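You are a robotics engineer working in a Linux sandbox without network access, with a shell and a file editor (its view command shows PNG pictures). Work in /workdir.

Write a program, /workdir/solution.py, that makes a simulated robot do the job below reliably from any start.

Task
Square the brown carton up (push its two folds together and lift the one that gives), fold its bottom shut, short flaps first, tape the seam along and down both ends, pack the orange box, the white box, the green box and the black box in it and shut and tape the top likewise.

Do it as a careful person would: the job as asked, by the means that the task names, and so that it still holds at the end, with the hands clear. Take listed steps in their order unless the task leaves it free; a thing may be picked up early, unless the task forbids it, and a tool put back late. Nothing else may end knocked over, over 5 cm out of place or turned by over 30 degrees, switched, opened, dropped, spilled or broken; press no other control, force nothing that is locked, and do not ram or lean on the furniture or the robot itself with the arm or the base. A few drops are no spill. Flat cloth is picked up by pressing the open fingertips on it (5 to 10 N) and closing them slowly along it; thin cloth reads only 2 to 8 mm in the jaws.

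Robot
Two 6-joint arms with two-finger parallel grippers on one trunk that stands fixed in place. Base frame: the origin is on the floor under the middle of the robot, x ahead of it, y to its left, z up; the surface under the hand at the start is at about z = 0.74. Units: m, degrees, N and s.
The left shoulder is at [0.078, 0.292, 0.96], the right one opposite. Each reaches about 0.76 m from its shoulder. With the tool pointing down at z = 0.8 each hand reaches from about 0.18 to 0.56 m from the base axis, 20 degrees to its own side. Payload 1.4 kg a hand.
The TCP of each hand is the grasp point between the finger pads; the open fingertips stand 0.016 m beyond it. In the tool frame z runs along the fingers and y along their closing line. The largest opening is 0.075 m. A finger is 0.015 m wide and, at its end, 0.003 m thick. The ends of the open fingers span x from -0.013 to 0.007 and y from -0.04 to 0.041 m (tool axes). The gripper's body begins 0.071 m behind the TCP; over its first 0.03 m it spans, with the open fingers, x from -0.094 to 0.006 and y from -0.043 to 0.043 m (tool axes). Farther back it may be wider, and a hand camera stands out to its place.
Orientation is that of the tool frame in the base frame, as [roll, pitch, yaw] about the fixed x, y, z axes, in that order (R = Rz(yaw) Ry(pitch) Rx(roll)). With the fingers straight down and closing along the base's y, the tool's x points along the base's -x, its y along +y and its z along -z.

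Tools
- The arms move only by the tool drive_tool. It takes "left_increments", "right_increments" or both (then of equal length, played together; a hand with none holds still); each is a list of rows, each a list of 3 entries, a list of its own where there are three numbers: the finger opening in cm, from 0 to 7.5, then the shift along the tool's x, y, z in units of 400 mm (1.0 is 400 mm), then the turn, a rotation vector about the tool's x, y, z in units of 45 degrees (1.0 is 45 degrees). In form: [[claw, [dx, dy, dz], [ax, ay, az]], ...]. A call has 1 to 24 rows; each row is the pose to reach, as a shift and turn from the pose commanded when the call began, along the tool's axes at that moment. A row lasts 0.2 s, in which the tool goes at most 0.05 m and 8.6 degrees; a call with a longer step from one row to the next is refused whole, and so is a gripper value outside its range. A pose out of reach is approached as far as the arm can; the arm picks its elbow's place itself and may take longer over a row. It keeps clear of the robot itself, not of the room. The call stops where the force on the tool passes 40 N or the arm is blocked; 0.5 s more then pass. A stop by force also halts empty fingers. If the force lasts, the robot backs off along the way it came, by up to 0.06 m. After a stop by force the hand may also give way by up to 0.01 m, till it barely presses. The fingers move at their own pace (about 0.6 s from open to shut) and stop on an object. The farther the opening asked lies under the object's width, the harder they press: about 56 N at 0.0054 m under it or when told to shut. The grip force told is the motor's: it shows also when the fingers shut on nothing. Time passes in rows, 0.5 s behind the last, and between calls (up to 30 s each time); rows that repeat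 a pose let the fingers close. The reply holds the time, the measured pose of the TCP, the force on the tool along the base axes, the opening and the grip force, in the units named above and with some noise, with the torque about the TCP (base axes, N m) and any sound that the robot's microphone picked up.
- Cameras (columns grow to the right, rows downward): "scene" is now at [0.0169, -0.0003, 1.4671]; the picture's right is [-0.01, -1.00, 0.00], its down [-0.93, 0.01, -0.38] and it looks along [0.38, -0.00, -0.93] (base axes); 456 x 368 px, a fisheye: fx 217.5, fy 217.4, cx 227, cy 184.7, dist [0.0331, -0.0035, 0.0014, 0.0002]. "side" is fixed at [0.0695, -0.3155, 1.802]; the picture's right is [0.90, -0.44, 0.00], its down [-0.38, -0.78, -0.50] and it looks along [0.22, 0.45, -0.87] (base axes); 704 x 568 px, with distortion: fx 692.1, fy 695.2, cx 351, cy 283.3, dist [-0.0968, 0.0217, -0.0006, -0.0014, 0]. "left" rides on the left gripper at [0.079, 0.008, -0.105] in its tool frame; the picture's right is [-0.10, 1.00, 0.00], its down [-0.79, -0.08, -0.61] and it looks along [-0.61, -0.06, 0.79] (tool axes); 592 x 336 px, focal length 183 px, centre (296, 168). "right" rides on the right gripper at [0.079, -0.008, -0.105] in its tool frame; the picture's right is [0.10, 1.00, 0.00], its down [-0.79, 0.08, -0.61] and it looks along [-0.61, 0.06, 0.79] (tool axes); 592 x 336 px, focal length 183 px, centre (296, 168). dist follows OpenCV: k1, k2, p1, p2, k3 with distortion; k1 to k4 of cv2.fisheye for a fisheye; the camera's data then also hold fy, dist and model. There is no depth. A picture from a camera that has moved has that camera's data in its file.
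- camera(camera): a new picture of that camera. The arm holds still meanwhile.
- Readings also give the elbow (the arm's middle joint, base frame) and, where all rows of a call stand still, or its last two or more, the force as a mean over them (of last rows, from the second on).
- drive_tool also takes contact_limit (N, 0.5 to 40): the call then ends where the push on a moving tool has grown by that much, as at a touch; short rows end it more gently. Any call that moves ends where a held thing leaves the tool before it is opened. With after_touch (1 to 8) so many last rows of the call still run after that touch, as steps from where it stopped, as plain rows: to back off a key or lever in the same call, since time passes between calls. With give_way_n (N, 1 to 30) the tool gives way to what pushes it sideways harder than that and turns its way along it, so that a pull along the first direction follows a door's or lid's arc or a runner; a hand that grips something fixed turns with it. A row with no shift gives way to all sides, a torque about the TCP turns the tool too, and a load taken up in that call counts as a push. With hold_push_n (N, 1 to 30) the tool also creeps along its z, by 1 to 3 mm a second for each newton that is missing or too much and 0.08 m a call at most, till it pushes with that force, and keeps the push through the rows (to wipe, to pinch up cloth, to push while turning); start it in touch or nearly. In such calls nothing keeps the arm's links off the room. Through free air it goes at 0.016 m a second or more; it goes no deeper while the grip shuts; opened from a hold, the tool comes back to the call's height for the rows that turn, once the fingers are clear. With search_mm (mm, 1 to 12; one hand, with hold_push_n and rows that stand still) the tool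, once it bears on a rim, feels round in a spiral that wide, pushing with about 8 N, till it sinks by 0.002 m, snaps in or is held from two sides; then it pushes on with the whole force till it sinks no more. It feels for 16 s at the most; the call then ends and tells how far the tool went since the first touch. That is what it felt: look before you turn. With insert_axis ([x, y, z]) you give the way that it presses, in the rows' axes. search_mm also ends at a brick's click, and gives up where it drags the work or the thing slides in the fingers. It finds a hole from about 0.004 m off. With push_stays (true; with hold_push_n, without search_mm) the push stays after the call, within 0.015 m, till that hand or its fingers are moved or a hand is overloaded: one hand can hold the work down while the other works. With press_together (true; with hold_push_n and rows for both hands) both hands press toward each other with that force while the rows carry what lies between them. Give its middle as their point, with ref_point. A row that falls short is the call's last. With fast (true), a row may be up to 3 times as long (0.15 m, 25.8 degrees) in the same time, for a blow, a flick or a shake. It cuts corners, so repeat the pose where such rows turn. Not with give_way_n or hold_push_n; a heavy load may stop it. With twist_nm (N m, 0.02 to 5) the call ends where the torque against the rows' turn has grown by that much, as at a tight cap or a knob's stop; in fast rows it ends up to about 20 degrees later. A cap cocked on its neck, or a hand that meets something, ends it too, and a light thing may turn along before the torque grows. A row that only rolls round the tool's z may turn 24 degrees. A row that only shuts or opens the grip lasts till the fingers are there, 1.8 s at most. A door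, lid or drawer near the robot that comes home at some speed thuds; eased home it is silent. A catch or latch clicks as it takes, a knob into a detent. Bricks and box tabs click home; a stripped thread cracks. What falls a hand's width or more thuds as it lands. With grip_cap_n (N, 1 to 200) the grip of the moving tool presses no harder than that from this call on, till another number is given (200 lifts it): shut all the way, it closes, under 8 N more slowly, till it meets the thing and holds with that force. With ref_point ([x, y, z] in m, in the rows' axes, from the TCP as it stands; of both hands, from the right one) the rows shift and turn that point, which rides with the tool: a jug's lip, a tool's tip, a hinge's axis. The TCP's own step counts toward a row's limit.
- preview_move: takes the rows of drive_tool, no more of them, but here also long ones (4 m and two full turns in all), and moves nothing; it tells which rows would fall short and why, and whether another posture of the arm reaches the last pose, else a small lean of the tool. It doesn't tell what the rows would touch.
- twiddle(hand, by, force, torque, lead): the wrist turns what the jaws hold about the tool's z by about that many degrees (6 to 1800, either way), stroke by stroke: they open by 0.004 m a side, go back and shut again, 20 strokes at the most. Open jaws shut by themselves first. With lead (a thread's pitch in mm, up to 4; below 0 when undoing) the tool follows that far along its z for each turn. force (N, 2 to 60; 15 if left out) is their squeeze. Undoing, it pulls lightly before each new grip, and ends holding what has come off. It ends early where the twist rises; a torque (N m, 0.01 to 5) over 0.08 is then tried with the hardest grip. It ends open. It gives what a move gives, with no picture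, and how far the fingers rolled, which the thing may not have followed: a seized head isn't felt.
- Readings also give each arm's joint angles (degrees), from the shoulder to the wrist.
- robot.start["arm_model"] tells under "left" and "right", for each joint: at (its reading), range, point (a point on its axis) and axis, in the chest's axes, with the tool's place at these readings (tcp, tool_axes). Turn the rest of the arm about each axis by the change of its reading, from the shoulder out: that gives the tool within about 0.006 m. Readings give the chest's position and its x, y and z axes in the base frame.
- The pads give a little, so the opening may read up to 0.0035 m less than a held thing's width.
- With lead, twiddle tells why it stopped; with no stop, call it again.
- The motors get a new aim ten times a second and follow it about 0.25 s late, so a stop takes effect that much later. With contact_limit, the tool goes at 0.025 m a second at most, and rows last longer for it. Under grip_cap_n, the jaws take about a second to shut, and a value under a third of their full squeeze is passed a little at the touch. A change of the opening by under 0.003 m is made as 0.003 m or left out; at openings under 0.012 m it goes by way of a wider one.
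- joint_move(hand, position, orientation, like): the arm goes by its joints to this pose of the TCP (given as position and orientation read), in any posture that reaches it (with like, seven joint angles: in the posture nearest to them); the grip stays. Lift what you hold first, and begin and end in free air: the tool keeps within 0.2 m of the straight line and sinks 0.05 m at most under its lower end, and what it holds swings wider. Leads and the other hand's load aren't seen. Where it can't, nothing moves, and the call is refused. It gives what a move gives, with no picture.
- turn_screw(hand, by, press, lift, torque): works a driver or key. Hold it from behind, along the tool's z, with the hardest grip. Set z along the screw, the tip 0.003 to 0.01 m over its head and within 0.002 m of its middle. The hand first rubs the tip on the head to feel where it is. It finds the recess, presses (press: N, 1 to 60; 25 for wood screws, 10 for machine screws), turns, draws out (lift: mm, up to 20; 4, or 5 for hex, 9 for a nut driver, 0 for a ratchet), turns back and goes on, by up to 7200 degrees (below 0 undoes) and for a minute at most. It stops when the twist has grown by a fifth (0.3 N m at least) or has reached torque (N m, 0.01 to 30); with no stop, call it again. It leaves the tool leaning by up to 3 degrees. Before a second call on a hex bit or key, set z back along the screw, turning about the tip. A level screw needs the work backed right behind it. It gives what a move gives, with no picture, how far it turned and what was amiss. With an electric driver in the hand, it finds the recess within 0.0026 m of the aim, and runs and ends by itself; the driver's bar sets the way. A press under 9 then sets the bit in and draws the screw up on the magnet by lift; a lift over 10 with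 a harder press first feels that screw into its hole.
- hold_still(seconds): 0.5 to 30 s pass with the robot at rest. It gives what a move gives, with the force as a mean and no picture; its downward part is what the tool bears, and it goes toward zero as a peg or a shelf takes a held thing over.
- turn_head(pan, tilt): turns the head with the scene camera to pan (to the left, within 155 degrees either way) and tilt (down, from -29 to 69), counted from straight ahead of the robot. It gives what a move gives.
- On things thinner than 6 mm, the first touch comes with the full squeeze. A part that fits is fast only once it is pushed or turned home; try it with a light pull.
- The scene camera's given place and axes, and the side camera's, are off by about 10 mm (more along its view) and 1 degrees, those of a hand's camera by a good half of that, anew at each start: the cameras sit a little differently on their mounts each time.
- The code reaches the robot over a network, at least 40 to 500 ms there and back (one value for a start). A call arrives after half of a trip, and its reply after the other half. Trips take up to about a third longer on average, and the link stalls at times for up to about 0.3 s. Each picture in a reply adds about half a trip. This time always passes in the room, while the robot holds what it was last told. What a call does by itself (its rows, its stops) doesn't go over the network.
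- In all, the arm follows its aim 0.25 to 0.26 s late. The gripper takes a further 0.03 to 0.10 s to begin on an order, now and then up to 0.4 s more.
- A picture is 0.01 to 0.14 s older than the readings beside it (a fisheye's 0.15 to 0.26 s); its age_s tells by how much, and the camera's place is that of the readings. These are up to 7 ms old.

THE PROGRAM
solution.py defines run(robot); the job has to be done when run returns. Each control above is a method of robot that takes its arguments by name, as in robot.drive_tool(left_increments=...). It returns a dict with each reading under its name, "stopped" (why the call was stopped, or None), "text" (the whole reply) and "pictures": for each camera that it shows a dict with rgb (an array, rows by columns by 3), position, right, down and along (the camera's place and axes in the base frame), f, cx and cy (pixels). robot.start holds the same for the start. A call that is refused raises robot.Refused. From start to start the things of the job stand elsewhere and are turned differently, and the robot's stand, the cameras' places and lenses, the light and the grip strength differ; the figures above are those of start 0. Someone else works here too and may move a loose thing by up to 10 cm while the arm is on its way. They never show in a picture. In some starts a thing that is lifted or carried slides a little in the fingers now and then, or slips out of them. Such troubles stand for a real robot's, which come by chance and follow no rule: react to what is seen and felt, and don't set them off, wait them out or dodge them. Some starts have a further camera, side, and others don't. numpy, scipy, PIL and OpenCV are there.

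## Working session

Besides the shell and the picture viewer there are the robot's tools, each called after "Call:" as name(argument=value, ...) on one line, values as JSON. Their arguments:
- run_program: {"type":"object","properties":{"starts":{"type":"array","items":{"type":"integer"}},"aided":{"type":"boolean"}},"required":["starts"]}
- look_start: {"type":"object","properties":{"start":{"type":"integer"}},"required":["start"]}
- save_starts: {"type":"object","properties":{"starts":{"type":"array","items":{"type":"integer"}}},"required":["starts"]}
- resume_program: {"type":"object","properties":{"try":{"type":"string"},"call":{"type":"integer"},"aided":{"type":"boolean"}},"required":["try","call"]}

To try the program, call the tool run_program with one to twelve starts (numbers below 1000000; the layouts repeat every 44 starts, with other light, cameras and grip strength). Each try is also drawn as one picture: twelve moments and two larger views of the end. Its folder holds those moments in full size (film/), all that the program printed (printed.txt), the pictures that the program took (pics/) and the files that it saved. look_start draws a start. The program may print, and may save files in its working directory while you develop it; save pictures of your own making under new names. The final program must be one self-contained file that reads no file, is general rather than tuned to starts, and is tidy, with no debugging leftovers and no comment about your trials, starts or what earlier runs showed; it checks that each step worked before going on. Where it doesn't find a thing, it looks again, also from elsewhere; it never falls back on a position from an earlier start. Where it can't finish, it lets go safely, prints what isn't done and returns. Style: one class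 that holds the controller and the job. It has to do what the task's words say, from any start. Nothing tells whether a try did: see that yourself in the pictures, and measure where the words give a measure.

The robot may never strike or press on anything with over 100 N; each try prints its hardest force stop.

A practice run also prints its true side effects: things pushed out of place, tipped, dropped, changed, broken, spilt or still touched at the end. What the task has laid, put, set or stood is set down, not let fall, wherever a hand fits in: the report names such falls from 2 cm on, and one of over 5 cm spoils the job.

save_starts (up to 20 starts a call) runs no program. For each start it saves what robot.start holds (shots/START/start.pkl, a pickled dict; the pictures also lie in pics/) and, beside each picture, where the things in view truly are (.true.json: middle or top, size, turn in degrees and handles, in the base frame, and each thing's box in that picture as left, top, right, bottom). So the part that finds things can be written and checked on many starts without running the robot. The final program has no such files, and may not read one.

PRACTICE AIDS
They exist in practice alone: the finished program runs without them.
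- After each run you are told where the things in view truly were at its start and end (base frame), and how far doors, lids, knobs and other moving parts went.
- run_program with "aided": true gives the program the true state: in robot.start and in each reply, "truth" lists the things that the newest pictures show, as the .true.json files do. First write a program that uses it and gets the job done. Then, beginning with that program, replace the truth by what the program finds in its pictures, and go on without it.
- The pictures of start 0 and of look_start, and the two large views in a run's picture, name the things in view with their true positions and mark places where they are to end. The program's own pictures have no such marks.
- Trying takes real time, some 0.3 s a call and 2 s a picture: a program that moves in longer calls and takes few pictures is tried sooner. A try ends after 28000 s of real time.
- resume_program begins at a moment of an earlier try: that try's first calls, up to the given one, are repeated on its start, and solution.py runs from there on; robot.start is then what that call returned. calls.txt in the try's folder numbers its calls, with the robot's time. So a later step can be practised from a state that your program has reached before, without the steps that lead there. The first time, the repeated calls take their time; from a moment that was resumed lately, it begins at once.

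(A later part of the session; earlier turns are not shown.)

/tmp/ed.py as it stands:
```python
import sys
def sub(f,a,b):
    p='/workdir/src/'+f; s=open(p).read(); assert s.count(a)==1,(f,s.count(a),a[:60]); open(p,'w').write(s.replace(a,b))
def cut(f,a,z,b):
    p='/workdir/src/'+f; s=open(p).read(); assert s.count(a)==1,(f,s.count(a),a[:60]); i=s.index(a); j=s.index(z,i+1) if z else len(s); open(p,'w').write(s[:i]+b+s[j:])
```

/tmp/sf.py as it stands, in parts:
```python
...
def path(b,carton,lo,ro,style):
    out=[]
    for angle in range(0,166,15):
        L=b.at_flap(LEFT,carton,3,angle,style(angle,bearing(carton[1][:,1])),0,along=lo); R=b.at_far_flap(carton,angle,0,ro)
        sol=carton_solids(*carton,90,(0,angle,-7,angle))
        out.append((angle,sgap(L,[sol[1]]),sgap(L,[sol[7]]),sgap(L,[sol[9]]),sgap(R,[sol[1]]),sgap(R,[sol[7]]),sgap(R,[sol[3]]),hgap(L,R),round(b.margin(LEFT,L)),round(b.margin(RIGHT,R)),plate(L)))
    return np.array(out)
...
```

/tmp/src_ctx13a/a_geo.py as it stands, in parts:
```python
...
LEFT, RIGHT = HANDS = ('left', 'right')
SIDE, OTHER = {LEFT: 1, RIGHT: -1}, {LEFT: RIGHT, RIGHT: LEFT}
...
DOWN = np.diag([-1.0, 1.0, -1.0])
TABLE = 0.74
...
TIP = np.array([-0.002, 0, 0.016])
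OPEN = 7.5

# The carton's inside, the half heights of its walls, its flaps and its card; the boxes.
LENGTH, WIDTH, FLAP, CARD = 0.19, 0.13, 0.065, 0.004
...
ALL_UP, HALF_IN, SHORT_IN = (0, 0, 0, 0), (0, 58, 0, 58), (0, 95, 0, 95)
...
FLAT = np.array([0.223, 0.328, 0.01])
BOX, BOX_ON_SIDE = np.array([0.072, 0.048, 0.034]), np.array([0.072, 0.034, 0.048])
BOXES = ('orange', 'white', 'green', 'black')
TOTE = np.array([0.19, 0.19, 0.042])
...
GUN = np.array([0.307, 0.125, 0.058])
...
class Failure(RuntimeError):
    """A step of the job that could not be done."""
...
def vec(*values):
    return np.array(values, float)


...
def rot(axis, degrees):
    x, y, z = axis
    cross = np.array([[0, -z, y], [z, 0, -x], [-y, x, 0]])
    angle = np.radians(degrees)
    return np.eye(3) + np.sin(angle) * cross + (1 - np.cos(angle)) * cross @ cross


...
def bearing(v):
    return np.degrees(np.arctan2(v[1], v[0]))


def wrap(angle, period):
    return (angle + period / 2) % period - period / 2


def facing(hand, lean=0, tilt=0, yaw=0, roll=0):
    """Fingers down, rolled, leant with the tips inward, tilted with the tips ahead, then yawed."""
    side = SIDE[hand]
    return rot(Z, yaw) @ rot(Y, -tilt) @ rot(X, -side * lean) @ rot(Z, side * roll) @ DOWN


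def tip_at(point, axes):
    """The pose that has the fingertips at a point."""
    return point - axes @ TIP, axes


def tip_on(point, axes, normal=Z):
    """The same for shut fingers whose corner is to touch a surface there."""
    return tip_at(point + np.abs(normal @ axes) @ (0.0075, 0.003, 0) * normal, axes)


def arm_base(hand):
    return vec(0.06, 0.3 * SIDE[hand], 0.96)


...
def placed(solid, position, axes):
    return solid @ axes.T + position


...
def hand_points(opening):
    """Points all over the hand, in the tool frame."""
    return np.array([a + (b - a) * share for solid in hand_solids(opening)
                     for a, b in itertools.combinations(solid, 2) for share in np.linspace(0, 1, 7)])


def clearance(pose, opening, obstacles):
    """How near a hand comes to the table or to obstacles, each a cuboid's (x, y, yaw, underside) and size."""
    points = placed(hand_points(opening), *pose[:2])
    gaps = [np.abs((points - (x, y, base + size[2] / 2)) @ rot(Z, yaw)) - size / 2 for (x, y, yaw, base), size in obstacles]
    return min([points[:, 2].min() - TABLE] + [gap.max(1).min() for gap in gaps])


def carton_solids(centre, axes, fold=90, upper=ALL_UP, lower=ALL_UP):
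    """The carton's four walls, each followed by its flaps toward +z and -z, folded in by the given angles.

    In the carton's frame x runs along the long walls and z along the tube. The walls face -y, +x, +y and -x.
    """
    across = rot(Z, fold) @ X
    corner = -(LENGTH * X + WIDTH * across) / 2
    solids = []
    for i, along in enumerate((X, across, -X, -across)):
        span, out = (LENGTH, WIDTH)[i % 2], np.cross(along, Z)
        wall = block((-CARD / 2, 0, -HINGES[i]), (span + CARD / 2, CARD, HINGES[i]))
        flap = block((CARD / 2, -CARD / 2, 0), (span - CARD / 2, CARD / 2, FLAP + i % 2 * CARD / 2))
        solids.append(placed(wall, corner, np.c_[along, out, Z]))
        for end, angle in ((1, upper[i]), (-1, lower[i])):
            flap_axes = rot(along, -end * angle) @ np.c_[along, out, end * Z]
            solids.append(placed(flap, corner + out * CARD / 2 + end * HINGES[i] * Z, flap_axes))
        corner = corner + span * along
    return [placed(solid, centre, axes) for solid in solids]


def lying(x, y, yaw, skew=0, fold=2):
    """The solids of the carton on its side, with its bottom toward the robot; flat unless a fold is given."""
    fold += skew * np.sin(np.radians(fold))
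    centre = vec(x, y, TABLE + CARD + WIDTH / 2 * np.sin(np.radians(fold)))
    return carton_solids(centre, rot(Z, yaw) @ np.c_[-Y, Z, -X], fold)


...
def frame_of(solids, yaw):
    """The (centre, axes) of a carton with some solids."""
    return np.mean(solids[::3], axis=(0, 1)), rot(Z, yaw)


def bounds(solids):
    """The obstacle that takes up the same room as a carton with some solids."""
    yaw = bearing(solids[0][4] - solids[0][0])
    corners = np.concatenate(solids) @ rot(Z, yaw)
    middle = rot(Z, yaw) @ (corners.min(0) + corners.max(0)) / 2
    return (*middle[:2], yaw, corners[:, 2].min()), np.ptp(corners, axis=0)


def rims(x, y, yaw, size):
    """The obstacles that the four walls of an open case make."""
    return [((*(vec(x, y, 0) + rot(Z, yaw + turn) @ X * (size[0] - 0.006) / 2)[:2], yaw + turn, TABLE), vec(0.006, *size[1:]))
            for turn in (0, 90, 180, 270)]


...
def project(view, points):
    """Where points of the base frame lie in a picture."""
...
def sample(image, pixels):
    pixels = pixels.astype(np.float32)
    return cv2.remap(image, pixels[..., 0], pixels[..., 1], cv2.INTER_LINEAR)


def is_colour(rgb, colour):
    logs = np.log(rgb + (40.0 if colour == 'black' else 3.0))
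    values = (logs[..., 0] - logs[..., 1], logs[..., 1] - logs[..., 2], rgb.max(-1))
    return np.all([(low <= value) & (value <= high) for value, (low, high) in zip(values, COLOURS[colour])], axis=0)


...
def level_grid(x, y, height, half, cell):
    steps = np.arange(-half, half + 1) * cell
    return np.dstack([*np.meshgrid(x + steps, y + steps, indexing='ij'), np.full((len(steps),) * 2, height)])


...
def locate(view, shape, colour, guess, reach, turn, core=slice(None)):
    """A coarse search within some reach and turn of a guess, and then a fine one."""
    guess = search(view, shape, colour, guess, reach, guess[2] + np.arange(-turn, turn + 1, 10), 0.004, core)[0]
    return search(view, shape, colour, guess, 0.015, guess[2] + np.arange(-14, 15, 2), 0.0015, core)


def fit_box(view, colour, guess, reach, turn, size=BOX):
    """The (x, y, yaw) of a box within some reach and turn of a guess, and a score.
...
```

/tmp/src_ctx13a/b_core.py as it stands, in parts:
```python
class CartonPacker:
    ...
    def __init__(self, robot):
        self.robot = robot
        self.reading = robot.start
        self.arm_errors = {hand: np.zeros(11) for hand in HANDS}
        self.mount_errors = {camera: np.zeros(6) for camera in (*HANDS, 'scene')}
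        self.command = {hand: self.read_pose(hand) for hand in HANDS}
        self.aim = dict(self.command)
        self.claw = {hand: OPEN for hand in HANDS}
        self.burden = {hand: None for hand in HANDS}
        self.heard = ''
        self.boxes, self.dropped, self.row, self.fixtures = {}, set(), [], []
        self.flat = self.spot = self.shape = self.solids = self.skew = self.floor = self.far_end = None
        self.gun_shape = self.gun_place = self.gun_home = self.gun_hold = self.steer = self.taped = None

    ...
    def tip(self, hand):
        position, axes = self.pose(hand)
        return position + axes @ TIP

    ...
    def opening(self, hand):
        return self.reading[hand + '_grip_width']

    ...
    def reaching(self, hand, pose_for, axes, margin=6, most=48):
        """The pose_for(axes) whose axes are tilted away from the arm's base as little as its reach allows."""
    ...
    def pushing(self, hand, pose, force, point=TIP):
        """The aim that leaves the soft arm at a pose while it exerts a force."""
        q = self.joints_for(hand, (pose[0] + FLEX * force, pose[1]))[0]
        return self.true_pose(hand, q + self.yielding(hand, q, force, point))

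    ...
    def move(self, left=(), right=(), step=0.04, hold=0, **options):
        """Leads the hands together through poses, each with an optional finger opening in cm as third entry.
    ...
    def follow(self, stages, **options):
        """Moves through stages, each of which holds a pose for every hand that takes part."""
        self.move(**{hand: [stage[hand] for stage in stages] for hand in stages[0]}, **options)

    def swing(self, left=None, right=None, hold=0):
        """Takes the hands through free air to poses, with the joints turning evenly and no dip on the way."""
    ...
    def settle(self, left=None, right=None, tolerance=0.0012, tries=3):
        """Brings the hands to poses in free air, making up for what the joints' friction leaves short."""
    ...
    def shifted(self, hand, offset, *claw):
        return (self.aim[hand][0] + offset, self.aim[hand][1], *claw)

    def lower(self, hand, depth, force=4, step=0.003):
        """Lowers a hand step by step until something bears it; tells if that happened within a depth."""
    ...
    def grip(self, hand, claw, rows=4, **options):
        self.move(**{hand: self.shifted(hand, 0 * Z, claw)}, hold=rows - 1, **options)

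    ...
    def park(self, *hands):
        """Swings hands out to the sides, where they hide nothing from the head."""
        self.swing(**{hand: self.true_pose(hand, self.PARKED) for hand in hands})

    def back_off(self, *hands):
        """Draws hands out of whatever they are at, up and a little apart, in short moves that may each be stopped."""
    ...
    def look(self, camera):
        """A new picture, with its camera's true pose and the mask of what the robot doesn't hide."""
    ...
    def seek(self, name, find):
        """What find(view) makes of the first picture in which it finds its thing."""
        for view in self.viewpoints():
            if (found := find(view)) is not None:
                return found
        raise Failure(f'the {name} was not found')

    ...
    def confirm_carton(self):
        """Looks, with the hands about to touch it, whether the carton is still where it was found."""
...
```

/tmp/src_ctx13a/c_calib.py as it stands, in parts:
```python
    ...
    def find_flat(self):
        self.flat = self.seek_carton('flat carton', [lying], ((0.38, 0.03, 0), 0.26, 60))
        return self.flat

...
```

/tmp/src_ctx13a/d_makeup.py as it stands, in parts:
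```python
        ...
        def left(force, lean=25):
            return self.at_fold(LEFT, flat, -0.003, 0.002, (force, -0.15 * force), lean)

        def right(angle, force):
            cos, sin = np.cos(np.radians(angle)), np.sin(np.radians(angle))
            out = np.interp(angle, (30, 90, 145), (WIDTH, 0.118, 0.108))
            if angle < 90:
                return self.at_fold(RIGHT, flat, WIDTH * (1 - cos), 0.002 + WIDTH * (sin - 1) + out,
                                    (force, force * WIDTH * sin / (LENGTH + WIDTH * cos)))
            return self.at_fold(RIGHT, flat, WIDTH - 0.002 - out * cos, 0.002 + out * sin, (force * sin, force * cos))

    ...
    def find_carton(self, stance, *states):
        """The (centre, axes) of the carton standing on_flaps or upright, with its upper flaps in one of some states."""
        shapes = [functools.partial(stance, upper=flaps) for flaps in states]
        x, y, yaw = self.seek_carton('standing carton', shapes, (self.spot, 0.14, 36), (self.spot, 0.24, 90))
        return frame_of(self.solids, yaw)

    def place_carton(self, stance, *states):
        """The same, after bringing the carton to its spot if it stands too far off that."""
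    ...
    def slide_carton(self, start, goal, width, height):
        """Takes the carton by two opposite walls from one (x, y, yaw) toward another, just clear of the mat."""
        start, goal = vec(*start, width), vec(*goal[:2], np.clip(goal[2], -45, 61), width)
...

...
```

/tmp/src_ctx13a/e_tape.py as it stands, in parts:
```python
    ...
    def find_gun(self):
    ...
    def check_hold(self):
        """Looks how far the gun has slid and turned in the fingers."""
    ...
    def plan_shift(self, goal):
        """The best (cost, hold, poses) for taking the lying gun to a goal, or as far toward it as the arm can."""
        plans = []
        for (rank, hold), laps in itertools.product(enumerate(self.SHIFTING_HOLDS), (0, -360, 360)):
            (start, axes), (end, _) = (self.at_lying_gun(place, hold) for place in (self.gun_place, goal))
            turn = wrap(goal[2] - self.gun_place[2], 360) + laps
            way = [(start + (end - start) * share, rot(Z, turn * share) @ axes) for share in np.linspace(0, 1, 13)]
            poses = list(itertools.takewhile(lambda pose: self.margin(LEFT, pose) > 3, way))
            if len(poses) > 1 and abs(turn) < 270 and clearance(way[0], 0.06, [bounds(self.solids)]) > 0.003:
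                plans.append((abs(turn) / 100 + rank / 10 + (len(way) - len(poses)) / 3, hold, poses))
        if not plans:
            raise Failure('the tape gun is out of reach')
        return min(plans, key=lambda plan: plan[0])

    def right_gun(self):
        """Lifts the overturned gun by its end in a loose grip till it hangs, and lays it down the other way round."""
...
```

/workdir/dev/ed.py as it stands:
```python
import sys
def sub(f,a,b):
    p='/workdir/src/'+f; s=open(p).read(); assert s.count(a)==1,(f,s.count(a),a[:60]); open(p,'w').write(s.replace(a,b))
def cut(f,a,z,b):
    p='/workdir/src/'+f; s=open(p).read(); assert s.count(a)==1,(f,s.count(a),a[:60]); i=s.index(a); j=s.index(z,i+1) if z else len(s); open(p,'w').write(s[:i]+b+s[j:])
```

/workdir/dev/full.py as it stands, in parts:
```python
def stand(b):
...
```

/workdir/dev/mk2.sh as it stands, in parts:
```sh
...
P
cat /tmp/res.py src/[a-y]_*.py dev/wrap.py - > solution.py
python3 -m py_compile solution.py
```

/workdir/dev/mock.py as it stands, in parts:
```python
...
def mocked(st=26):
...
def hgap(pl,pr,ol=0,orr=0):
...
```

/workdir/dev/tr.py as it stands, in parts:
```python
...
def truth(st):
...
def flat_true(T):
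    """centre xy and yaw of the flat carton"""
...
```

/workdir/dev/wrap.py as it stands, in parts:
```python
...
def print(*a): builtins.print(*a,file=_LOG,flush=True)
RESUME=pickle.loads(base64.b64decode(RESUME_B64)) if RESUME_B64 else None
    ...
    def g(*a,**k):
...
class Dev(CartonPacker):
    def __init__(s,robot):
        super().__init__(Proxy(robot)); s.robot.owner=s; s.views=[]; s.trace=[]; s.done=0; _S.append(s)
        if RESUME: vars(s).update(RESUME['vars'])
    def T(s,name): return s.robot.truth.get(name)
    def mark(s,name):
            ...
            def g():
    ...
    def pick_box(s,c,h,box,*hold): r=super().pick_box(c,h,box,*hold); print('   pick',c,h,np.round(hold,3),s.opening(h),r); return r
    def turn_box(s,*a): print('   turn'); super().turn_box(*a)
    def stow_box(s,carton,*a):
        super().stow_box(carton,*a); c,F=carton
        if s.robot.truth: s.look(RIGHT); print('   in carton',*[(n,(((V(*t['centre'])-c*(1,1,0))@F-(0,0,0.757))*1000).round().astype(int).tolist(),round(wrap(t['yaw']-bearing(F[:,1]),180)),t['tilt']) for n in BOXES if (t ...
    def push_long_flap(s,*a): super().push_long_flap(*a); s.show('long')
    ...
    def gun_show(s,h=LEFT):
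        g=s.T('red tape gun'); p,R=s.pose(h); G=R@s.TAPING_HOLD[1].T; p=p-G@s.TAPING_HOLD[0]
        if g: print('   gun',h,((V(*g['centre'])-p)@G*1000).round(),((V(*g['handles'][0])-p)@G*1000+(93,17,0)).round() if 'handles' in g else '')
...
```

```bash
cd /workdir && cat > src/f_boxes.py <<'EOF'
    # ---- The boxes. A box's place is its (x, y, yaw, underside). ----

    def find_row(self, view):
        """Places for the boxes side by side, on a bare stretch of the bench to the right of the mat."""
        places = level_grid(0.36, -0.48, TABLE, 80, 0.005)
        bare = is_colour(cv2.blur(sample(view['rgb'], project(view, places)), (3, 3)), 'grey')
        free = (cv2.blur(bare.astype(np.float32), (79, 25)) > 0.99) & (np.abs(places[..., 0] - 0.36) < 0.07)
        if not free.any():
            raise Failure('there is no room for the boxes')
        x, y, _ = min(places[free], key=lambda place: 3 * abs(place[0] - 0.41) + abs(place[1] + 0.42))
        return [vec(x, y + 0.115 - 0.08 * i, 0, TABLE) for i in range(len(BOXES))]

    def find_box(self, colour, view, guess, reach, turn=90):
        """A box's place in a picture, within some reach of a guess, or None."""
        sizes = [BOX] + [BOX_ON_SIDE] * (colour in self.dropped)
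        found, score = max((fit_box(view, colour, guess, reach, turn, size) for size in sizes), key=lambda fit: fit[1])
        if score < (0.62 if colour == 'white' else 0.48) or found[0] > self.far_end + 0.03:
            return None
        on_flat = self.flat is not None and covers(bounds(self.solids), found)
        return vec(*found[:2], guess[2] + wrap(found[2] - guess[2], 180), TABLE + on_flat * FLAT[2])

    def find_boxes(self, colours):
        """Finds boxes, by preference near where they were last."""
        def find(colour, view):
            last = self.boxes.get(colour)
            searches = [(vec(0.48, -0.03, 0, TABLE), 0.32)] if last is None else [(last, 0.14), (last, 0.22)]
            found = (self.find_box(colour, view, *where) for where in searches)
            return next((place for place in found if place is not None), None)
        view = self.look('scene')
        for colour in colours:
            place = find(colour, view)
            self.boxes[colour] = self.seek(colour + ' box', functools.partial(find, colour)) if place is None else place

    def take_stock(self):
        """Finds the things on the bench, and chooses where the boxes are to wait and where the carton is to stand."""
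        self.find_flat()
        self.find_gun()
        self.gun_home = self.gun_place
        self.find_boxes(BOXES)
        view = self.look('scene')
        tote, score = locate(view, functools.partial(box_solids, size=TOTE), 'blue', (0.5, -0.32, 0), 0.15, 10)
        self.far_end = max(0.53, *(place[0] for place in self.boxes.values())) + 0.07
        self.fixtures = [((self.far_end + 0.5, 0, 0, TABLE), np.ones(3)), PLATE] + rims(*tote, TOTE) * int(score > 0.4)
        self.row = self.find_row(view)
        self.spot = vec(0.382, np.clip(-0.04, self.gun_home[1] - 0.47, max(self.gun_home[1] - 0.36, -0.11)), 25)

    def obstacles(self, without):
        things = [(place, BOX) for colour, place in self.boxes.items() if colour != without]
        return things + self.fixtures + [((*self.gun_place, TABLE), GUN), bounds(self.solids)]

    def strain(self, hand, poses, opening, obstacles):
        """A cost for poses that lie near the end of the arm's range or near obstacles; infinite if they can't be had."""
        margin = min(self.margin(hand, pose) for pose in [(poses[0][0] + 0.045 * Z, poses[0][1]), *poses])
        if margin < 0.5 or (gap := min(clearance(pose, opening, obstacles) for pose in poses)) < 0.001:
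            return np.inf
        return max(1 - margin / 8, 0) * 3 + max(0.008 - gap, 0) * 400

    def at_box(self, box, tilt, lean=0, back=0, height=0.014):
        """The pose of a hand that holds a box across, with its fingertips some way back from the box's middle."""
        frame = rot(Z, box[2])
        return tip_at(vec(*box[:2], box[3] + height) - back * frame[:, 0], frame @ rot(Y, -tilt) @ rot(X, lean) @ DOWN)

    def plan_grasps(self, colour, hands):
        """Yields (cost, colour, hand, box, tilt, lean, back, height) for the ways of picking a box up."""
        obstacles = self.obstacles(colour)
        for hand, end, lean, tilt, back in itertools.product(hands, (0, 180), (0, -8, 8, -16, 16), range(-16, 53, 4),
                                                             (0, 0.012, 0.024, 0.034)):
            box = self.boxes[colour] + (0, 0, end, 0)
            hold = tilt, lean, back - 0.0002 * abs(tilt), 0.014 + 0.001 * max(tilt - 44, 0)
            cost = abs(tilt) / 50 + abs(lean) / 5 + 60 * back + (hand == LEFT)
            yield cost + self.strain(hand, [self.at_box(box, *hold)], 0.066, obstacles), colour, hand, box, *hold

    def plan_turns(self, colour, hands):
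        """Yields (cost, stages) for the ways of drawing a box's near end round till it points at a hand."""
        (x, y, yaw, base), obstacles = self.boxes[colour], self.obstacles(colour)
        for hand, lap, tilt, rolled in itertools.product(hands, (0, -180, 180), range(10, 58, 4), (0, 1)):
            way = vec(x, y) - arm_base(hand)[:2]
            askew = wrap(yaw - bearing(way), 180) + lap
            if 12 < abs(askew) < 115:
                frame, side = rot(Z, bearing(way) + askew), np.sign(askew)
                pivot = vec(x, y, base + BOX[2] - 0.01) + 0.021 * frame[:, 0]
                axes = facing(hand, 0, tilt, bearing(way), 90 * rolled * side * SIDE[hand])
                overhang, poses = 0.01 * np.tan(np.radians(tilt + 14 * rolled)), []
                for turn, gap in [(0, 0.006)] + [(turn, 0) for turn in np.linspace(0, askew - 5 * side, 8)]:
                    out = BOX[1] / 2 + 0.006 + gap + overhang * abs(np.sin(np.radians(askew - turn)))
                    poses.append((*tip_on(pivot + rot(Z, -turn) @ frame @ (-0.047, -side * out, 0), axes), 0))
                cost = tilt / 30 + abs(askew) / 60 + 20 * np.linalg.norm(way)
                yield cost + self.strain(hand, poses, 0, obstacles), [{hand: pose} for pose in poses]

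    def plan_draws(self, colour):
        """Yields (cost, stages) for drawing a box that lies crosswise nearer, between the fingertips of both hands."""
        x, y, yaw, base = self.boxes[colour]
        frame = rot(Z, wrap(yaw - 90, 180))

        def plans(hand):
            outward = SIDE[hand] * frame[:, 1]
            end = vec(x, y, base + BOX[2] - 0.011) + BOX[0] / 2 * outward - 0.008 * frame[:, 0]
            obstacles = self.obstacles(colour) + [((x, y - 0.488 * SIDE[hand], 0, TABLE), np.ones(3))]
            for tilt, swivel, roll in itertools.product(range(30, 66, 4), (0, 10, 20), range(-60, 61, 20)):
                axes = facing(hand, 0, tilt, bearing(end - arm_base(hand)) - swivel * SIDE[hand], roll)
                poses = [(*self.pushing(hand, tip_on(end + gap * outward - drawn * X, axes, outward), -force * outward), 0)
                         for gap, force, drawn in ((0.012, 0, 0), (0, 0, 0), (0, 3, 0), (0, 3, 0.05), (0.012, 0, 0.05))]
                yield abs(roll) / 60 + self.strain(hand, poses, 0, obstacles), poses
        if abs(frame[1, 0]) < 0.6 and (left := cheapest(plans(LEFT))) and (right := cheapest(plans(RIGHT))):
            yield 20 + left[0] + right[0], [dict(zip(HANDS, poses)) for poses in zip(left[1], right[1])]

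    def above(self, hand, pose):
        """A pose high over another, from which the hand can swing clear of what lies on the bench."""
        return self.reaching(hand, lambda axes: (pose[0] + 0.12 * Z - 0.04 * pose[1][:, 2] * (1, 1, 0), axes), pose[1])

    def descend(self, gap, **poses):
        """Comes down from above to poses, with a stop a gap short of them to get the positions right."""
        def raised(rise):
            return {hand: (pose[0] + rise * Z, pose[1]) for hand, pose in poses.items()}
        self.move(**raised(gap + 0.025))
        self.settle(**raised(gap), tolerance=0.002, tries=2)
        self.move(**raised(0), step=0.007, hold=1)

    def withdraw(self, *hands):
        self.move(**{hand: [self.shifted(hand, 0.05 * Z), self.above(hand, self.aim[hand])] for hand in hands}, step=0.03)

    def nudge_box(self, stages):
        self.swing(**{hand: (*self.above(hand, pose), 0) for hand, pose in stages[0].items()})
        self.descend(0.018, **stages[0])
        self.follow(stages, step=0.006, hold=1)
        self.withdraw(*stages[0])

    def holds_box(self, hand, size=BOX):
        return abs(self.opening(hand) - size[1] + 0.001) < 0.005

    def tip_box_flat(self, colour, hand, box):
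        """Tips a box that stands on its side between the open fingers back onto its face, toward the freer side."""
        position, axes = self.at_box(box, 0, height=0.039)
        ends = [(position + side * 0.05 * axes[:, 1], axes) for side in (-1, 1)]
        self.move(**{hand: [(position, axes), max(ends, key=lambda end: clearance(end, 0.075, self.obstacles(colour)[:-1]
                                                                                 + self.obstacles(colour)[-1:]))]},
                  step=0.008, hold=1)

    def pick_box(self, colour, hand, box, *hold):
        """Picks a box up, after a last look at it from close by; tells if the hand holds it."""
        self.swing(**{hand: (*self.above(hand, self.at_box(box, *hold)), 6.6)}, hold=2)
        seen = self.find_box(colour, self.look(hand), box, 0.03, 20)
        if seen is None or np.linalg.norm(seen[:2] - box[:2]) > 0.015 or abs(seen[2] - box[2]) > 18:
            return False
        self.descend(0.027, **{hand: self.at_box(seen, *hold)})
        if self.tip(hand)[2] < box[3] + hold[3] + 0.009:
            self.grip(hand, 0)
            if self.holds_box(hand):
                self.move(**{hand: self.shifted(hand, 0.07 * Z)}, step=0.025)
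                return True
            on_side = self.holds_box(hand, BOX_ON_SIDE)
            self.grip(hand, OPEN)
            if on_side:
                self.tip_box_flat(colour, hand, seen)
        self.withdraw(hand)
        return False

    def set_box_down(self, colour, hand, places, tilt, lean, back, height):
        """Carries the held box, low and on the near side of the bench, to the best of some places and sets it down."""
        def merit(place):
            pose = self.at_box(place, tilt, 0, back, height)
            return min(self.margin(hand, pose) / 20, clearance(pose, 0.062, self.obstacles(colour)) / 0.01)
        place = max(places, key=merit)
        position, axes = self.at_box(place, tilt, 0, back, height - 0.001)
        if self.flat is not None:
            self.swing(**{hand: (vec(position[0], np.clip(position[1], -0.14, 0.14), position[2] + 0.075), axes)})
        self.move(**{hand: (position + 0.075 * Z, axes)})
        self.release_box(hand, (position, axes))
        self.boxes[colour] = place
        self.dropped.discard(colour)

    def release_box(self, hand, pose):
        self.descend(0.012, **{hand: pose})
        self.grip(hand, 6.2, 3)
        self.withdraw(hand)

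    def note_drop(self, colour, hand):
        self.boxes[colour] = vec(*self.tip(hand)[:2], 0, TABLE)
        self.dropped.add(colour)

    def move_box(self, colour, hand, box, tilt, *hold):
        """Takes a box to the row, or to the top of the flat carton if it needs a better grasp; tells if it is in the row."""
        to_row = hand == RIGHT and tilt < 38 or self.flat is None
        if to_row:
            places = [slot for slot in self.row if all(np.linalg.norm(slot[:2] - other[:2]) > 0.06
                                                       for name, other in self.boxes.items() if name != colour)]
        else:
            frame, room = rot(Z, self.flat[2])[:2, :2], FLAT[:2] / 2 - 0.055
            relay = self.flat[:2] + frame @ np.clip(((0.38, -0.02) - self.flat[:2]) @ frame, -room, room)
            places = [vec(*relay, yaw, TABLE + FLAT[2]) for yaw in range(-40, 31, 10)]
        try:
            if self.pick_box(colour, hand, box, tilt, *hold):
                self.set_box_down(colour, hand, places or self.row, tilt, *hold)
                return to_row
        except Stopped:
            if self.holds_box(hand):
                self.lower(hand, 0.2, 6, 0.005)
            self.note_drop(colour, hand)
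            self.grip(hand, OPEN)
            self.withdraw(hand)
        return False

    def line_boxes_up(self, colours=BOXES, hands=HANDS):
        """Clears boxes off the mat into a row on the right, within reach for packing."""
        def first(planner, colours, *hands):
            return cheapest(plan for colour in colours for plan in planner(colour, *hands))
        for _ in range(6 * len(colours)):
            waiting = [colour for colour in colours if colour not in self.lined_up]
            if not waiting:
                return
            self.find_boxes(waiting)
            relayed = [colour for colour in waiting if self.boxes[colour][3] > TABLE or self.boxes[colour][1] < -0.25]
            if plan := first(self.plan_grasps, relayed, [RIGHT]) or first(self.plan_grasps, waiting, hands):
                if self.move_box(*plan[1:]):
                    self.lined_up.add(plan[1])
            elif plan := first(self.plan_turns, waiting, hands) or first(self.plan_draws, waiting):
                self.nudge_box(plan[1])
            else:
                raise Failure(f'the {waiting[0]} box is out of reach')
            self.park(*HANDS)
        raise Failure('the boxes could not be lined up')

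    # ---- Packing ----

    # Where the boxes go in the carton: along it, the height under them, and how far they lean as they are let go.
    BERTHS = ((-0.061, 0.009, 18), (-0.003, 0.005, 0), (-0.063, 0.044, 19), (-0.003, 0.039, 0))
    PACKING_HOLD = (10, 0, 0.015, 0.019)

    def at_berth(self, carton, along, base, lean):
        """The right hand's pose for a box that lies across the carton, leaning on its far edge."""
        centre, frame = carton
        place = centre * (1, 1, 0) + frame @ (along, -0.012, TABLE + base)
        position, axes = self.at_box(vec(*place[:2], bearing(frame[:, 1]), place[2]), *self.PACKING_HOLD)
        edge, turn = place + BOX[1] / 2 * frame[:, 0], rot(frame[:, 1], lean)
        return edge + turn @ (position - edge), turn @ axes

    def over_flaps(self, position, axes):
        return self.reaching(RIGHT, lambda axes: (vec(*position[:2], TABLE + 0.22), axes), axes, 3)

    def stow_box(self, carton, berth):
        """Lowers the held box between the open flaps and lets it go where it touches down."""
        frame, (position, axes) = carton[1], self.at_berth(carton, *berth)
        inward = 0.001 * berth[2] * frame[:, 0]
        over = self.over_flaps(position + inward, axes)
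        beside = over[0] - 0.16 * frame[:, 1]
        self.move(right=(vec(*beside[:2], self.aim[RIGHT][0][2] + 0.01), self.at_berth(carton, 0, 0, 0)[1]), hold=1)
        self.confirm_carton()
        self.move(right=[(beside, over[1]), over, (position + inward + 0.115 * Z, axes)], hold=1)
        self.move(right=(position + inward + 0.055 * Z, axes), step=0.02)
        self.settle(right=(position + inward / 3 + 0.04 * Z, axes), tolerance=0.002, tries=2)
        self.move(right=(position + 0.014 * Z, axes), step=0.01)
        self.lower(RIGHT, 0.021, 5)
        if not self.holds_box(RIGHT) or self.pose(RIGHT)[0][2] > position[2] + 0.014:
            raise Failure('a box did not go into its place')
        self.grip(RIGHT, 5.5, 3)
        self.move(right=[self.shifted(RIGHT, -0.04 * axes[:, 2]), (over[0] - 0.03 * Z, over[1])], step=0.015)

    def push_home(self, carton, base):
        """Pushes the box that lies at some height in the near half of the carton up to the near wall."""
        def finger(along, rise=0):
            point = carton[0] * (1, 1, 0) + carton[1] @ (along, -0.018, TABLE + base + BOX[2] / 2 + rise)
            return (*tip_at(point, self.at_berth(carton, 0, 0, 15)[1]), 0)
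        over, home = (*self.over_flaps(*finger(0)[:2]), 0), BOX[1] - LENGTH / 2 + 0.003
        if self.pose(RIGHT)[0][2] > TABLE + 0.2:
            self.swing(right=over)
        self.move(right=[over, finger(0, 0.04)], step=0.025)
        self.move(right=[finger(-0.005), finger(home)], step=0.008, hold=1)
        self.move(right=[finger(home + 0.015, 0.005), over], step=0.025)

    def lies_in_carton(self, colour):
        """Looks for a box; one that was let go over the carton and shows nowhere else is taken to be in it."""
        try:
            self.find_boxes([colour])
        except Failure:
            if not covers(bounds(self.solids), self.boxes[colour]):
                raise
        return covers(bounds(self.solids), self.boxes[colour])

    def bring_back(self, colour):
        """Takes a box that has strayed back to the row, after getting the carton out of the way if need be."""
        if not cheapest(self.plan_grasps(colour, [RIGHT])):
            centre, frame = self.find_carton(upright, ALL_UP)
            self.slide_carton((*centre[:2], bearing(frame[:, 0])), self.spot + 0.05 * Y, WIDTH, 0.072)
            self.find_carton(upright, ALL_UP)
        self.lined_up.discard(colour)
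        self.line_boxes_up([colour], [RIGHT])

    def pack_box(self, colour, berth):
        self.find_carton(upright, ALL_UP)
        while colour in self.boxes and not self.lies_in_carton(colour):
            box = vec(*self.boxes[colour][:2], wrap(self.boxes[colour][2], 180), TABLE)
            pose = self.at_box(box, *self.PACKING_HOLD)
            if colour in self.dropped or self.strain(RIGHT, [pose], 0.066, self.obstacles(colour)) > 3:
                self.bring_back(colour)
                self.find_boxes([colour])
                box = vec(*self.boxes[colour][:2], wrap(self.boxes[colour][2], 180), TABLE)
            carton = self.place_carton(upright, ALL_UP)
            try:
                if not self.pick_box(colour, RIGHT, box, *self.PACKING_HOLD):
                    raise Failure(f'the {colour} box was missed')
                self.stow_box(carton, berth)
            except Failure:
                if self.holds_box(RIGHT):
                    self.back_off(RIGHT)
                    self.swing(right=self.above(RIGHT, pose))
                    self.release_box(RIGHT, pose)
                else:
                    self.note_drop(colour, RIGHT)
                raise
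            del self.boxes[colour]
        self.boxes.pop(colour, None)
        if berth[2]:
            self.push_home(frame_of(self.solids, bounds(self.solids)[0][2]), berth[1])
        self.park(RIGHT)

EOF
```

```text
(no output)
```

```bash
cd /workdir && python3 - <<'P'
exec(open('/workdir/dev/ed.py').read())
f='f_boxes.py'
cut(f,"    def tip_box_flat(","    def pick_box(",'''    def tip_box_flat(self, colour, hand, box, tilt):
        """Tips a box that stands on its side between the open fingers back onto its face, toward the freer side."""
        position, axes = self.at_box(box, tilt, height=0.039)
        ends = [(position + shift * axes[:, 1], axes) for shift in (-0.05, 0.05)]
        end = max(ends, key=lambda end: clearance((end[0] + 0.02 * Z * (end[0] is None), axes), 0.075, self.obstacles(colour)))
        self.move(**{hand: [(position, axes), end]}, step=0.008, hold=1)

'''.replace("(end[0] + 0.02 * Z * (end[0] is None), axes)","end"))
sub(f,"self.tip_box_flat(colour, hand, seen)","self.tip_box_flat(colour, hand, seen, hold[0])")
cut(f,"    def move_box(","    # ---- Packing",'''    def move_box(self, colour, hand, box, tilt, *hold):
        """Takes a box to the row, or to the top of the flat carton if it needs a better grasp."""
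        if hand == RIGHT and tilt < 38 or self.flat is None:
            places = [slot for slot in self.row if all(np.linalg.norm(slot[:2] - other[:2]) > 0.06
                                                       for name, other in self.boxes.items() if name != colour)]
        else:
            frame, room = rot(Z, self.flat[2])[:2, :2], FLAT[:2] / 2 - 0.055
            relay = self.flat[:2] + frame @ np.clip(((0.38, -0.02) - self.flat[:2]) @ frame, -room, room)
            places = [vec(*relay, yaw, TABLE + FLAT[2]) for yaw in range(-40, 31, 10)]
        try:
            if self.pick_box(colour, hand, box, tilt, *hold):
                self.set_box_down(colour, hand, places or self.row, tilt, *hold)
        except Stopped:
            if self.holds_box(hand):
                self.lower(hand, 0.2, 6, 0.005)
            self.note_drop(colour, hand)
            self.grip(hand, OPEN)
            self.withdraw(hand)

    def line_boxes_up(self, colours=BOXES, hands=HANDS):
        """Clears boxes off the mat into a row on the right, within reach for packing."""
        def first(planner, colours, *hands):
            return cheapest(plan for colour in colours for plan in planner(colour, *hands))
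        for _ in range(6 * len(colours)):
            waiting = [colour for colour in colours if not any(self.boxes[colour] is slot for slot in self.row)]
            if not waiting:
                return
            self.find_boxes(waiting)
            relayed = [colour for colour in waiting if self.boxes[colour][3] > TABLE or self.boxes[colour][1] < -0.25]
            if plan := first(self.plan_grasps, relayed, [RIGHT]) or first(self.plan_grasps, waiting, hands):
                self.move_box(*plan[1:])
            elif plan := first(self.plan_turns, waiting, hands) or first(self.plan_draws, waiting):
                self.nudge_box(plan[1])
            else:
                raise Failure(f'the {waiting[0]} box is out of reach')
            self.park(*HANDS)
        raise Failure('the boxes could not be lined up')

''')
cut(f,"    def push_home(",None,'''    def push_home(self, carton, base):
        """Pushes the box that lies at some height in the near half of the carton up to the near wall."""
        def finger(along, rise=0):
            point = carton[0] * (1, 1, 0) + carton[1] @ (along, -0.018, TABLE + base + BOX[2] / 2 + rise)
            return (*tip_at(point, self.at_berth(carton, 0, 0, 15)[1]), 0)
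        over, home = (*self.over_flaps(*finger(0.03)[:2]), 0), BOX[1] - LENGTH / 2 + 0.003
        self.swing(right=over)
        self.move(right=finger(0.005, 0.04), step=0.025)
        self.move(right=[finger(-0.005), finger(home)], step=0.008, hold=1)
        self.move(right=[finger(home + 0.015, 0.005), over], step=0.025)

    def lies_in_carton(self, colour):
        """Looks for a box; one that was let go over the carton and shows nowhere else is taken to be in it."""
        try:
            self.find_boxes([colour])
        except Failure:
            if not covers(bounds(self.solids), self.boxes[colour]):
                raise
        return covers(bounds(self.solids), self.boxes[colour])

    def lengthwise(self, colour):
        """A box's place, and the pose of the right hand that takes it there for packing."""
        box = vec(*self.boxes[colour][:2], wrap(self.boxes[colour][2], 180), TABLE)
        return box, self.at_box(box, *self.PACKING_HOLD)

    def bring_back(self, colour, carton):
        """Takes a box that has strayed back to the row, after getting the carton out of the way if need be."""
        if not cheapest(self.plan_grasps(colour, [RIGHT])):
            self.slide_carton((*carton[0][:2], bearing(carton[1][:, 0])), self.spot + 0.05 * Y, WIDTH, 0.072)
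            self.find_carton(upright, ALL_UP)
        self.line_boxes_up([colour], [RIGHT])
        self.find_boxes([colour])

    def load_box(self, colour, carton, berth):
        """Takes a box into the carton, or back to where it lay if it doesn't go in."""
        box, pose = self.lengthwise(colour)
        try:
            if not self.pick_box(colour, RIGHT, box, *self.PACKING_HOLD):
                raise Failure(f'the {colour} box was missed')
            self.stow_box(carton, berth)
        except Failure:
            if self.holds_box(RIGHT):
                self.back_off(RIGHT)
                self.swing(right=self.above(RIGHT, pose))
                self.release_box(RIGHT, pose)
            self.note_drop(colour, RIGHT)
            raise

    def pack_box(self, colour, berth):
        carton = self.place_carton(upright, ALL_UP)
        if colour in self.boxes and not self.lies_in_carton(colour):
            if self.strain(RIGHT, self.lengthwise(colour)[1:], 0.066, self.obstacles(colour)) > 2.5:
                self.bring_back(colour, carton)
                carton = self.place_carton(upright, ALL_UP)
            self.load_box(colour, carton, berth)
        self.boxes.pop(colour, None)
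        if berth[2]:
            self.push_home(carton, berth[1])
        self.park(RIGHT)

''')
sub('a_geo.py','''def carton_solids(''','''def covers(obstacle, point):
    """Whether a point lies over or under an obstacle."""
    (x, y, yaw, _), size = obstacle
    return np.all(np.abs(vec(point[0] - x, point[1] - y, 0) @ rot(Z, yaw)) < size / 2)


def cheapest(plans):
    """The plan with the least cost, which is its first entry, or None if no cost is finite."""
    return min((plan for plan in plans if np.isfinite(plan[0])), key=lambda plan: plan[0], default=None)


def carton_solids(''')
sub('a_geo.py',"OPEN = 7.5\n","OPEN = 7.5\nCHEST_PLATE = (-0.335, 0, 0, 0.83), np.array([1, 1, 0.08])\n")
sub(f,"np.ones(3)), PLATE]","np.ones(3)), CHEST_PLATE]")
sub('b_core.py',"self.boxes, self.dropped, self.row, self.fixtures = {}, set(), [], []\n        self.flat = self.spot = self.shape = self.solids = self.skew = self.floor = self.far_end = None","self.boxes, self.dropped, self.row, self.fixtures, self.far_end = {}, set(), [], [], np.inf\n        self.flat = self.spot = self.shape = self.solids = self.skew = self.floor = None")
sub('e_tape.py',"return min(plans, key=lambda plan: plan[0])","return cheapest(plans)")
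w=open('dev/wrap.py').read()
w=w.replace("def turn_box(s,*a): print('   turn'); super().turn_box(*a)","def nudge_box(s,st): print('   turn' if len(st[0])==1 else '   DRAW',*st[0]); super().nudge_box(st)\n    def tip_box_flat(s,*a): print('   TIP'); super().tip_box_flat(*a)\n    def bring_back(s,*a): print('   BRING BACK'); super().bring_back(*a)\n    def right_gun(s): print('   RIGHT GUN'); super().right_gun(); s.mark('righted')\n    def check_hold(s): s.gun_show(); super().check_hold()")
w=w.replace("""    def stow_box(s,carton,*a):
        super().stow_box(carton,*a); c,F=carton
        if s.robot.truth: s.look(RIGHT);""","""    def stow_box(s,carton,b): super().stow_box(carton,b); b[2] or s.inside(carton)
    def push_home(s,carton,*a): s.inside(carton); super().push_home(carton,*a); s.inside(carton)
    def inside(s,carton):
        c,F=carton
        if s.robot.truth: s.look(RIGHT);""")
w=w.replace("G=R@s.TAPING_HOLD[1].T; p=p-G@s.TAPING_HOLD[0]","G=R@s.gun_hold[1].T; p=p-G@s.gun_hold[0]")
w=w.replace("if RESUME: vars(s).update(RESUME['vars'])","if RESUME: vars(s).update(RESUME['vars']); s.row=[next((b for b in s.boxes.values() if np.array_equal(b,r)),r) for r in s.row]")
open('dev/wrap.py','w').write(w)
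P
cat > dev/mbox.py <<'EOF'
exec(open('/workdir/dev/mock.py').read())
import time
from multiprocessing import Pool
def one(st):
    b=mocked(st); T=truth(st); g=T.get('red tape gun',{'centre':[0.4,0.35,0],'yaw':5}); b.gun_place=vec(*g['centre'][:2],g['yaw']); b.flat=flat_true(T) if flat_true(T) is not None else vec(0.3,0.05,0)
    b.solids=lying(*b.flat)
    b.boxes={c:vec(*T[c+' box']['centre'][:2],T[c+' box']['yaw'],TABLE) for c in BOXES}; b.find_boxes=lambda w:None; b.find_box=lambda c,v,box,*a:box.copy(); b.holds_box=lambda h:True
    k=[t for n,t in T.items() if 'blue' in n and 'size' in t]; tote=(*k[0]['centre'][:2],k[0]['yaw']) if k else (0.6,-0.35,0)
    b.far_end = max(0.53, *(place[0] for place in b.boxes.values())) + 0.07
    b.fixtures = [((b.far_end + 0.5, 0, 0, TABLE), np.ones(3)), CHEST_PLATE] + rims(*tote, TOTE)
    b.row=[vec(min(0.41,tote[0]-0.16),tote[1]-0.03-0.08*i,0,TABLE) for i in range(4)]
    log=[]; tb=b.nudge_box; pb=b.pick_box
    def turn(stages):
        tb(stages)
        tip=np.mean([placed(TIP,*p[:2]) for p in stages[1].values()],0); c=min(BOXES,key=lambda c:np.linalg.norm(b.boxes[c][:2]-tip[:2])); x,y,yaw,_=b.boxes[c]
        if len(stages[0])==2:
            log.append('DRAW %s gap %s'%(c,[hgap(s[LEFT],s[RIGHT]) for s in stages])); b.boxes[c]=b.boxes[c]-(0.045,0,0,0); return
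        hand=[*stages[0]][0]
        h=bearing(vec(x,y)-arm_base(hand)[:2]); a=wrap(yaw-h,180); log.append('T%s%.0f'%(hand[0],a)); n=h+np.sign(a)*8
        b.boxes[c]=vec(*(vec(x,y,0)+0.021*(rot(Z,h+a)-rot(Z,n))@X)[:2],n,TABLE)
    def pick(c,h,box,*hold):
        if hold[1] or hold[0]>44: log.append('%s%s:%d/%d/%d'%(c[0],h[0],hold[0],hold[1],hold[2]*1000))
        return pb(c,h,box,*hold)
    b.nudge_box=turn; b.pick_box=pick; b.low.clear(); t0=time.time()
    try: b.line_boxes_up(); r=''
    except Failure as e: r=str(e)
    m=min(b.low,key=lambda x:x[0])
    if r or log or m[0]<3: print(st,*log,r,(float(m[0]),m[1],m[2]) if m[0]<3 else '','%.0fs'%(time.time()-t0),flush=True)
with Pool(8) as p: p.map(one,list(map(int,sys.argv[1:])) or range(44),1)
EOF
nproc; dev/mk2.sh < /dev/null; OMP_NUM_THREADS=1 python3 dev/mbox.py
```

```text
2
5 ol:48/16/24 bl:-16/-16/-3  (0.0, 'left', array([  5.,  80.,  14.,  67.,  78., 106.])) 19s
6 bl:48/-16/-9 wr:48/-16/24  (1.1, 'right', array([ 19.,  78.,  21.,  42.,  55., -49.])) 21s
3 or:52/8/1 Tl-80 Tr-20 wr:48/0/24  (2.9, 'right', array([25., 76., 26., 30., 97.,  6.])) 23s
1 gr:52/0/-10   23s
2 bl:0/8/0   28s
9 br:48/-8/-9 or:-16/16/-3  (-13.1, 'right', array([-36.,  79.,  14., 100.,  99., -35.])) 19s
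14 gr:48/-8/14 bl:0/-16/0 Tl86   20s
10 bl:-12/-8/-2   26s
12 br:48/0/-9   24s
11 br:52/0/-10 gl:48/8/-9   29s
8 wl:52/0/-10 the black box is out of reach  35s
15 bl:24/8/-4 or:48/16/-9 gl:40/16/-8   23s
16 br:48/-16/-9   26s
19 or:0/16/0 Tr-51 Tl-66   23s
18 bl:0/-8/0 wr:52/0/-10 ol:52/0/13 Tl-80   26s
21 gl:48/8/-9   21s
22 gl:52/0/-10 the white box is out of reach  24s
20 or:48/16/-9 Tl-88   26s
23 wr:-8/8/-1 gl:52/0/1   25s
24 ol:52/0/-10   25s
25 bl:32/8/-6   23s
27 gl:48/8/-9 bl:0/16/0 Tl-84   22s
26 wr:48/-8/-9 or:0/-16/0 gl:0/-16/0   23s
28 Tr-84 gr:48/0/-9  (0.8, 'right', array([-41.,  73.,  20.,  87.,  90., -41.])) 24s
30 gl:0/-8/0 ol:48/0/-9 bl:24/16/-4  (1.6, 'left', array([  6.,  73.,  23.,  60.,  74., -63.])) 24s
29 or:0/16/0 gl:48/0/24 the black box is out of reach  28s
34 or:52/-8/13 gl:0/16/0 wl:48/16/24   22s
36 or:48/-8/-9   25s
39 wr:48/-8/24 bl:-16/-16/-3   17s
38 or:52/0/-10 wl:48/8/-9 gl:48/16/-9   22s
37 Tl-69 the white box is out of reach  28s
42 or:36/-8/-7 bl:-16/8/-3   13s
40 gl:48/16/24   17s
41 wr:48/-8/-9 bl:0/8/0   15s
43 wl:48/8/-9   13s
```

```bash
cd /workdir && cat > /tmp/t1.py <<'EOF'
exec(open('/workdir/dev/mock.py').read())
b=mocked(26)
print([(c,truth(37)[c+' box']['centre'],truth(37)[c+' box']['yaw']) for c in BOXES])
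for name,(x,y,yaw) in {8:(0.722,0.01,-77),22:(0.729,0.01,63),29:(0.721,0.10,78)}.items():
    frame = rot(Z, wrap(yaw - 90, 180))
    for hand in HANDS:
        outward = SIDE[hand] * frame[:, 1]
        end = vec(x, y, TABLE + BOX[2] - 0.011) + BOX[0] / 2 * outward - 0.008 * frame[:, 0]
        res=[]
        for tilt, swivel, roll in itertools.product(range(30, 74, 4), (-10,0, 10, 20), range(-90, 91, 15)):
            axes = facing(hand, 0, tilt, bearing(end - arm_base(hand)) - swivel * SIDE[hand], roll)
            poses = [(*b.pushing(hand, tip_on(end + gap * outward - drawn * X, axes, outward), -force * outward), 0)
                         for gap, force, drawn in ((0.012, 0, 0), (0, 3, 0))]
            m=min(b.margin(hand,p) for p in [(poses[0][0]+0.045*Z,poses[0][1]),*poses])
            if m<-3: continue
            t=min(clearance(p,0,[]) for p in poses); 
            w=min((SIDE[hand]*(placed(hand_points(0),*p[:2])[:,1]-y)).min() for p in poses)
            f=min(clearance(p,0,[((x+0.57,0,0,TABLE),np.ones(3))]) for p in poses)
            if t>0.001: res.append((round(w*1000),round(m,1),round(t*1000),tilt,swivel,roll))
        print(name,hand,sorted([r for r in res if r[1]>1.5])[::-1][:6])
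EOF
python3 /tmp/t1.py
```

```text
[('orange', [0.578, -0.168, 0.757], 67.0), ('white', [0.7, -0.255, 0.757], 118.0), ('green', [0.665, 0.08, 0.757], -89.0), ('black', [0.588, -0.019, 0.757], -104.0)]
8 left [(24, np.float64(17.4), 3, 70, 20, 75), (24, np.float64(11.9), 9, 62, 20, 60), (24, np.float64(2.7), 5, 54, 20, 30), (23, np.float64(7.8), 17, 58, 20, 60), (23, np.float64(7.4), 4, 58, 20, 45), (23, np.float64(3.0), 18, 54, 20, 60)]
8 right [(28, np.float64(6.3), 3, 70, 20, 90), (28, np.float64(6.1), 3, 70, 20, 75), (28, np.float64(4.1), 10, 66, 20, 75), (26, np.float64(4.2), 4, 58, 10, 45), (25, np.float64(4.7), 10, 66, 20, 90), (22, np.float64(2.3), 16, 62, 20, 90)]
22 left [(7, np.float64(3.0), 9, 62, 10, 60), (4, np.float64(19.2), 2, 70, 20, -90), (1, np.float64(18.3), 2, 70, 20, -75), (1, np.float64(9.1), 3, 70, 10, 75), (0, np.float64(17.7), 9, 66, 20, -90), (-1, np.float64(16.3), 8, 66, 20, -75)]
22 right [(20, np.float64(12.9), 3, 70, 20, 75), (19, np.float64(13.2), 3, 70, 20, 90), (19, np.float64(10.9), 10, 66, 20, 75), (19, np.float64(7.2), 9, 62, 20, 60), (19, np.float64(3.1), 4, 58, 20, 45), (18, np.float64(8.0), 16, 62, 20, 75)]
29 left [(26, np.float64(13.0), 4, 58, 20, 45), (26, np.float64(7.7), 13, 54, 20, 45), (25, np.float64(8.1), 5, 54, 20, 30), (22, np.float64(1.6), 15, 50, 20, 30), (16, np.float64(17.0), 9, 62, 20, 60), (15, np.float64(12.9), 17, 58, 20, 60)]
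29 right [(19, np.float64(4.0), 3, 70, 10, 75), (18, np.float64(13.0), 3, 70, 20, -90), (17, np.float64(1.8), 10, 66, 10, 75), (16, np.float64(4.5), 3, 70, 10, 90), (14, np.float64(12.2), 3, 70, 20, -75), (14, np.float64(11.6), 10, 66, 20, -90)]
```

```bash
cd /workdir && python3 - <<'P'
exec(open('/workdir/dev/ed.py').read())
f='f_boxes.py'
sub(f,"itertools.product(range(30, 66, 4), (0, 10, 20), range(-60, 61, 20))","itertools.product(range(38, 70, 4), (10, 20, 30), range(-75, 76, 15))")
sub(f,"y - 0.488 * SIDE[hand]","y - 0.492 * SIDE[hand]")
sub(f,"self.move(**{hand: self.shifted(hand, 0.07 * Z)}, step=0.025)","self.move(**{hand: self.shifted(hand, 0.07 * Z - 0.03 * (seen[0] - 0.4) * X)}, step=0.025)".replace("0.03 * (seen","0.06 * (seen"))
P
grep -E "pick|turn" runs/074_start37/log.txt; python3 -c "
import sys; sys.path.insert(0,'dev')
from tr import truth
for n,t in truth(37).items():
    if 'carton' not in n: print(n,t.get('centre'),t.get('size'),t.get('yaw'))
"; OMP_NUM_THREADS=1 python3 dev/mbox.py 8 22 29 9 5
```

```text
   pick orange right [16.     0.    -0.003  0.014] 0.0463 True
   pick black right [40.     0.    -0.008  0.014] 0.0462 True
   pick black right [0.    0.    0.    0.014] 0.0465 True
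   turn
   pick white right [36.     0.    -0.007  0.014] 0.0462 True
   turn
   pick green left [24.     8.     0.007  0.014] 0.0484 True
   pick green right [0.    0.    0.    0.014] 0.0463 True
orange box [0.578, -0.168, 0.757] [0.072, 0.048, 0.034] 67.0
white box [0.7, -0.255, 0.757] [0.072, 0.048, 0.034] 118.0
green box [0.665, 0.08, 0.757] [0.072, 0.048, 0.034] -89.0
black box [0.588, -0.019, 0.757] [0.072, 0.048, 0.034] -104.0
clamp disc [0.35, 0.545, 0.747] [0.092, 0.092, 0.015] -90.0
roll hub [0.34, 0.405, 0.756] [0.104, 0.104, 0.032] -90.0
white guide roller [0.455, 0.385, 0.762] [0.022, 0.022, 0.044] -90.0
black guide roller [0.52, 0.385, 0.762] [0.022, 0.022, 0.044] -90.0
guard film roll [0.34, 0.685, 0.755] [0.104, 0.104, 0.03] -90.0
brake washer [0.455, 0.705, 0.744] [0.04, 0.04, 0.008] -90.0
red end cap [0.59, 0.705, 0.747] [0.018, 0.018, 0.015] 90.0
red tape gun [0.458, 0.231, 0.769] [0.307, 0.125, 0.058] 1.0
large thumb nut [0.525, 0.705, 0.747] [0.03, 0.03, 0.014] 90.0
9 br:48/-8/-9 or:-16/16/-3  (-13.1, 'right', array([-36.,  79.,  14., 100.,  99., -35.])) 12s
5 ol:48/16/24 bl:-16/-16/-3  (2.8, 'left', array([  5.,  76.,  26.,  59.,  78., 106.])) 13s
22 gl:52/0/-10 DRAW white gap [56, 43, 30, 30, 56] wr:52/-8/23   20s
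29 or:0/16/0 gl:48/0/24 DRAW black gap [60, 44, 37, 38, 60] Tl-84   20s
8 wl:52/0/-10 DRAW black gap [61, 47, 34, 34, 61] bl:48/16/24   21s
```

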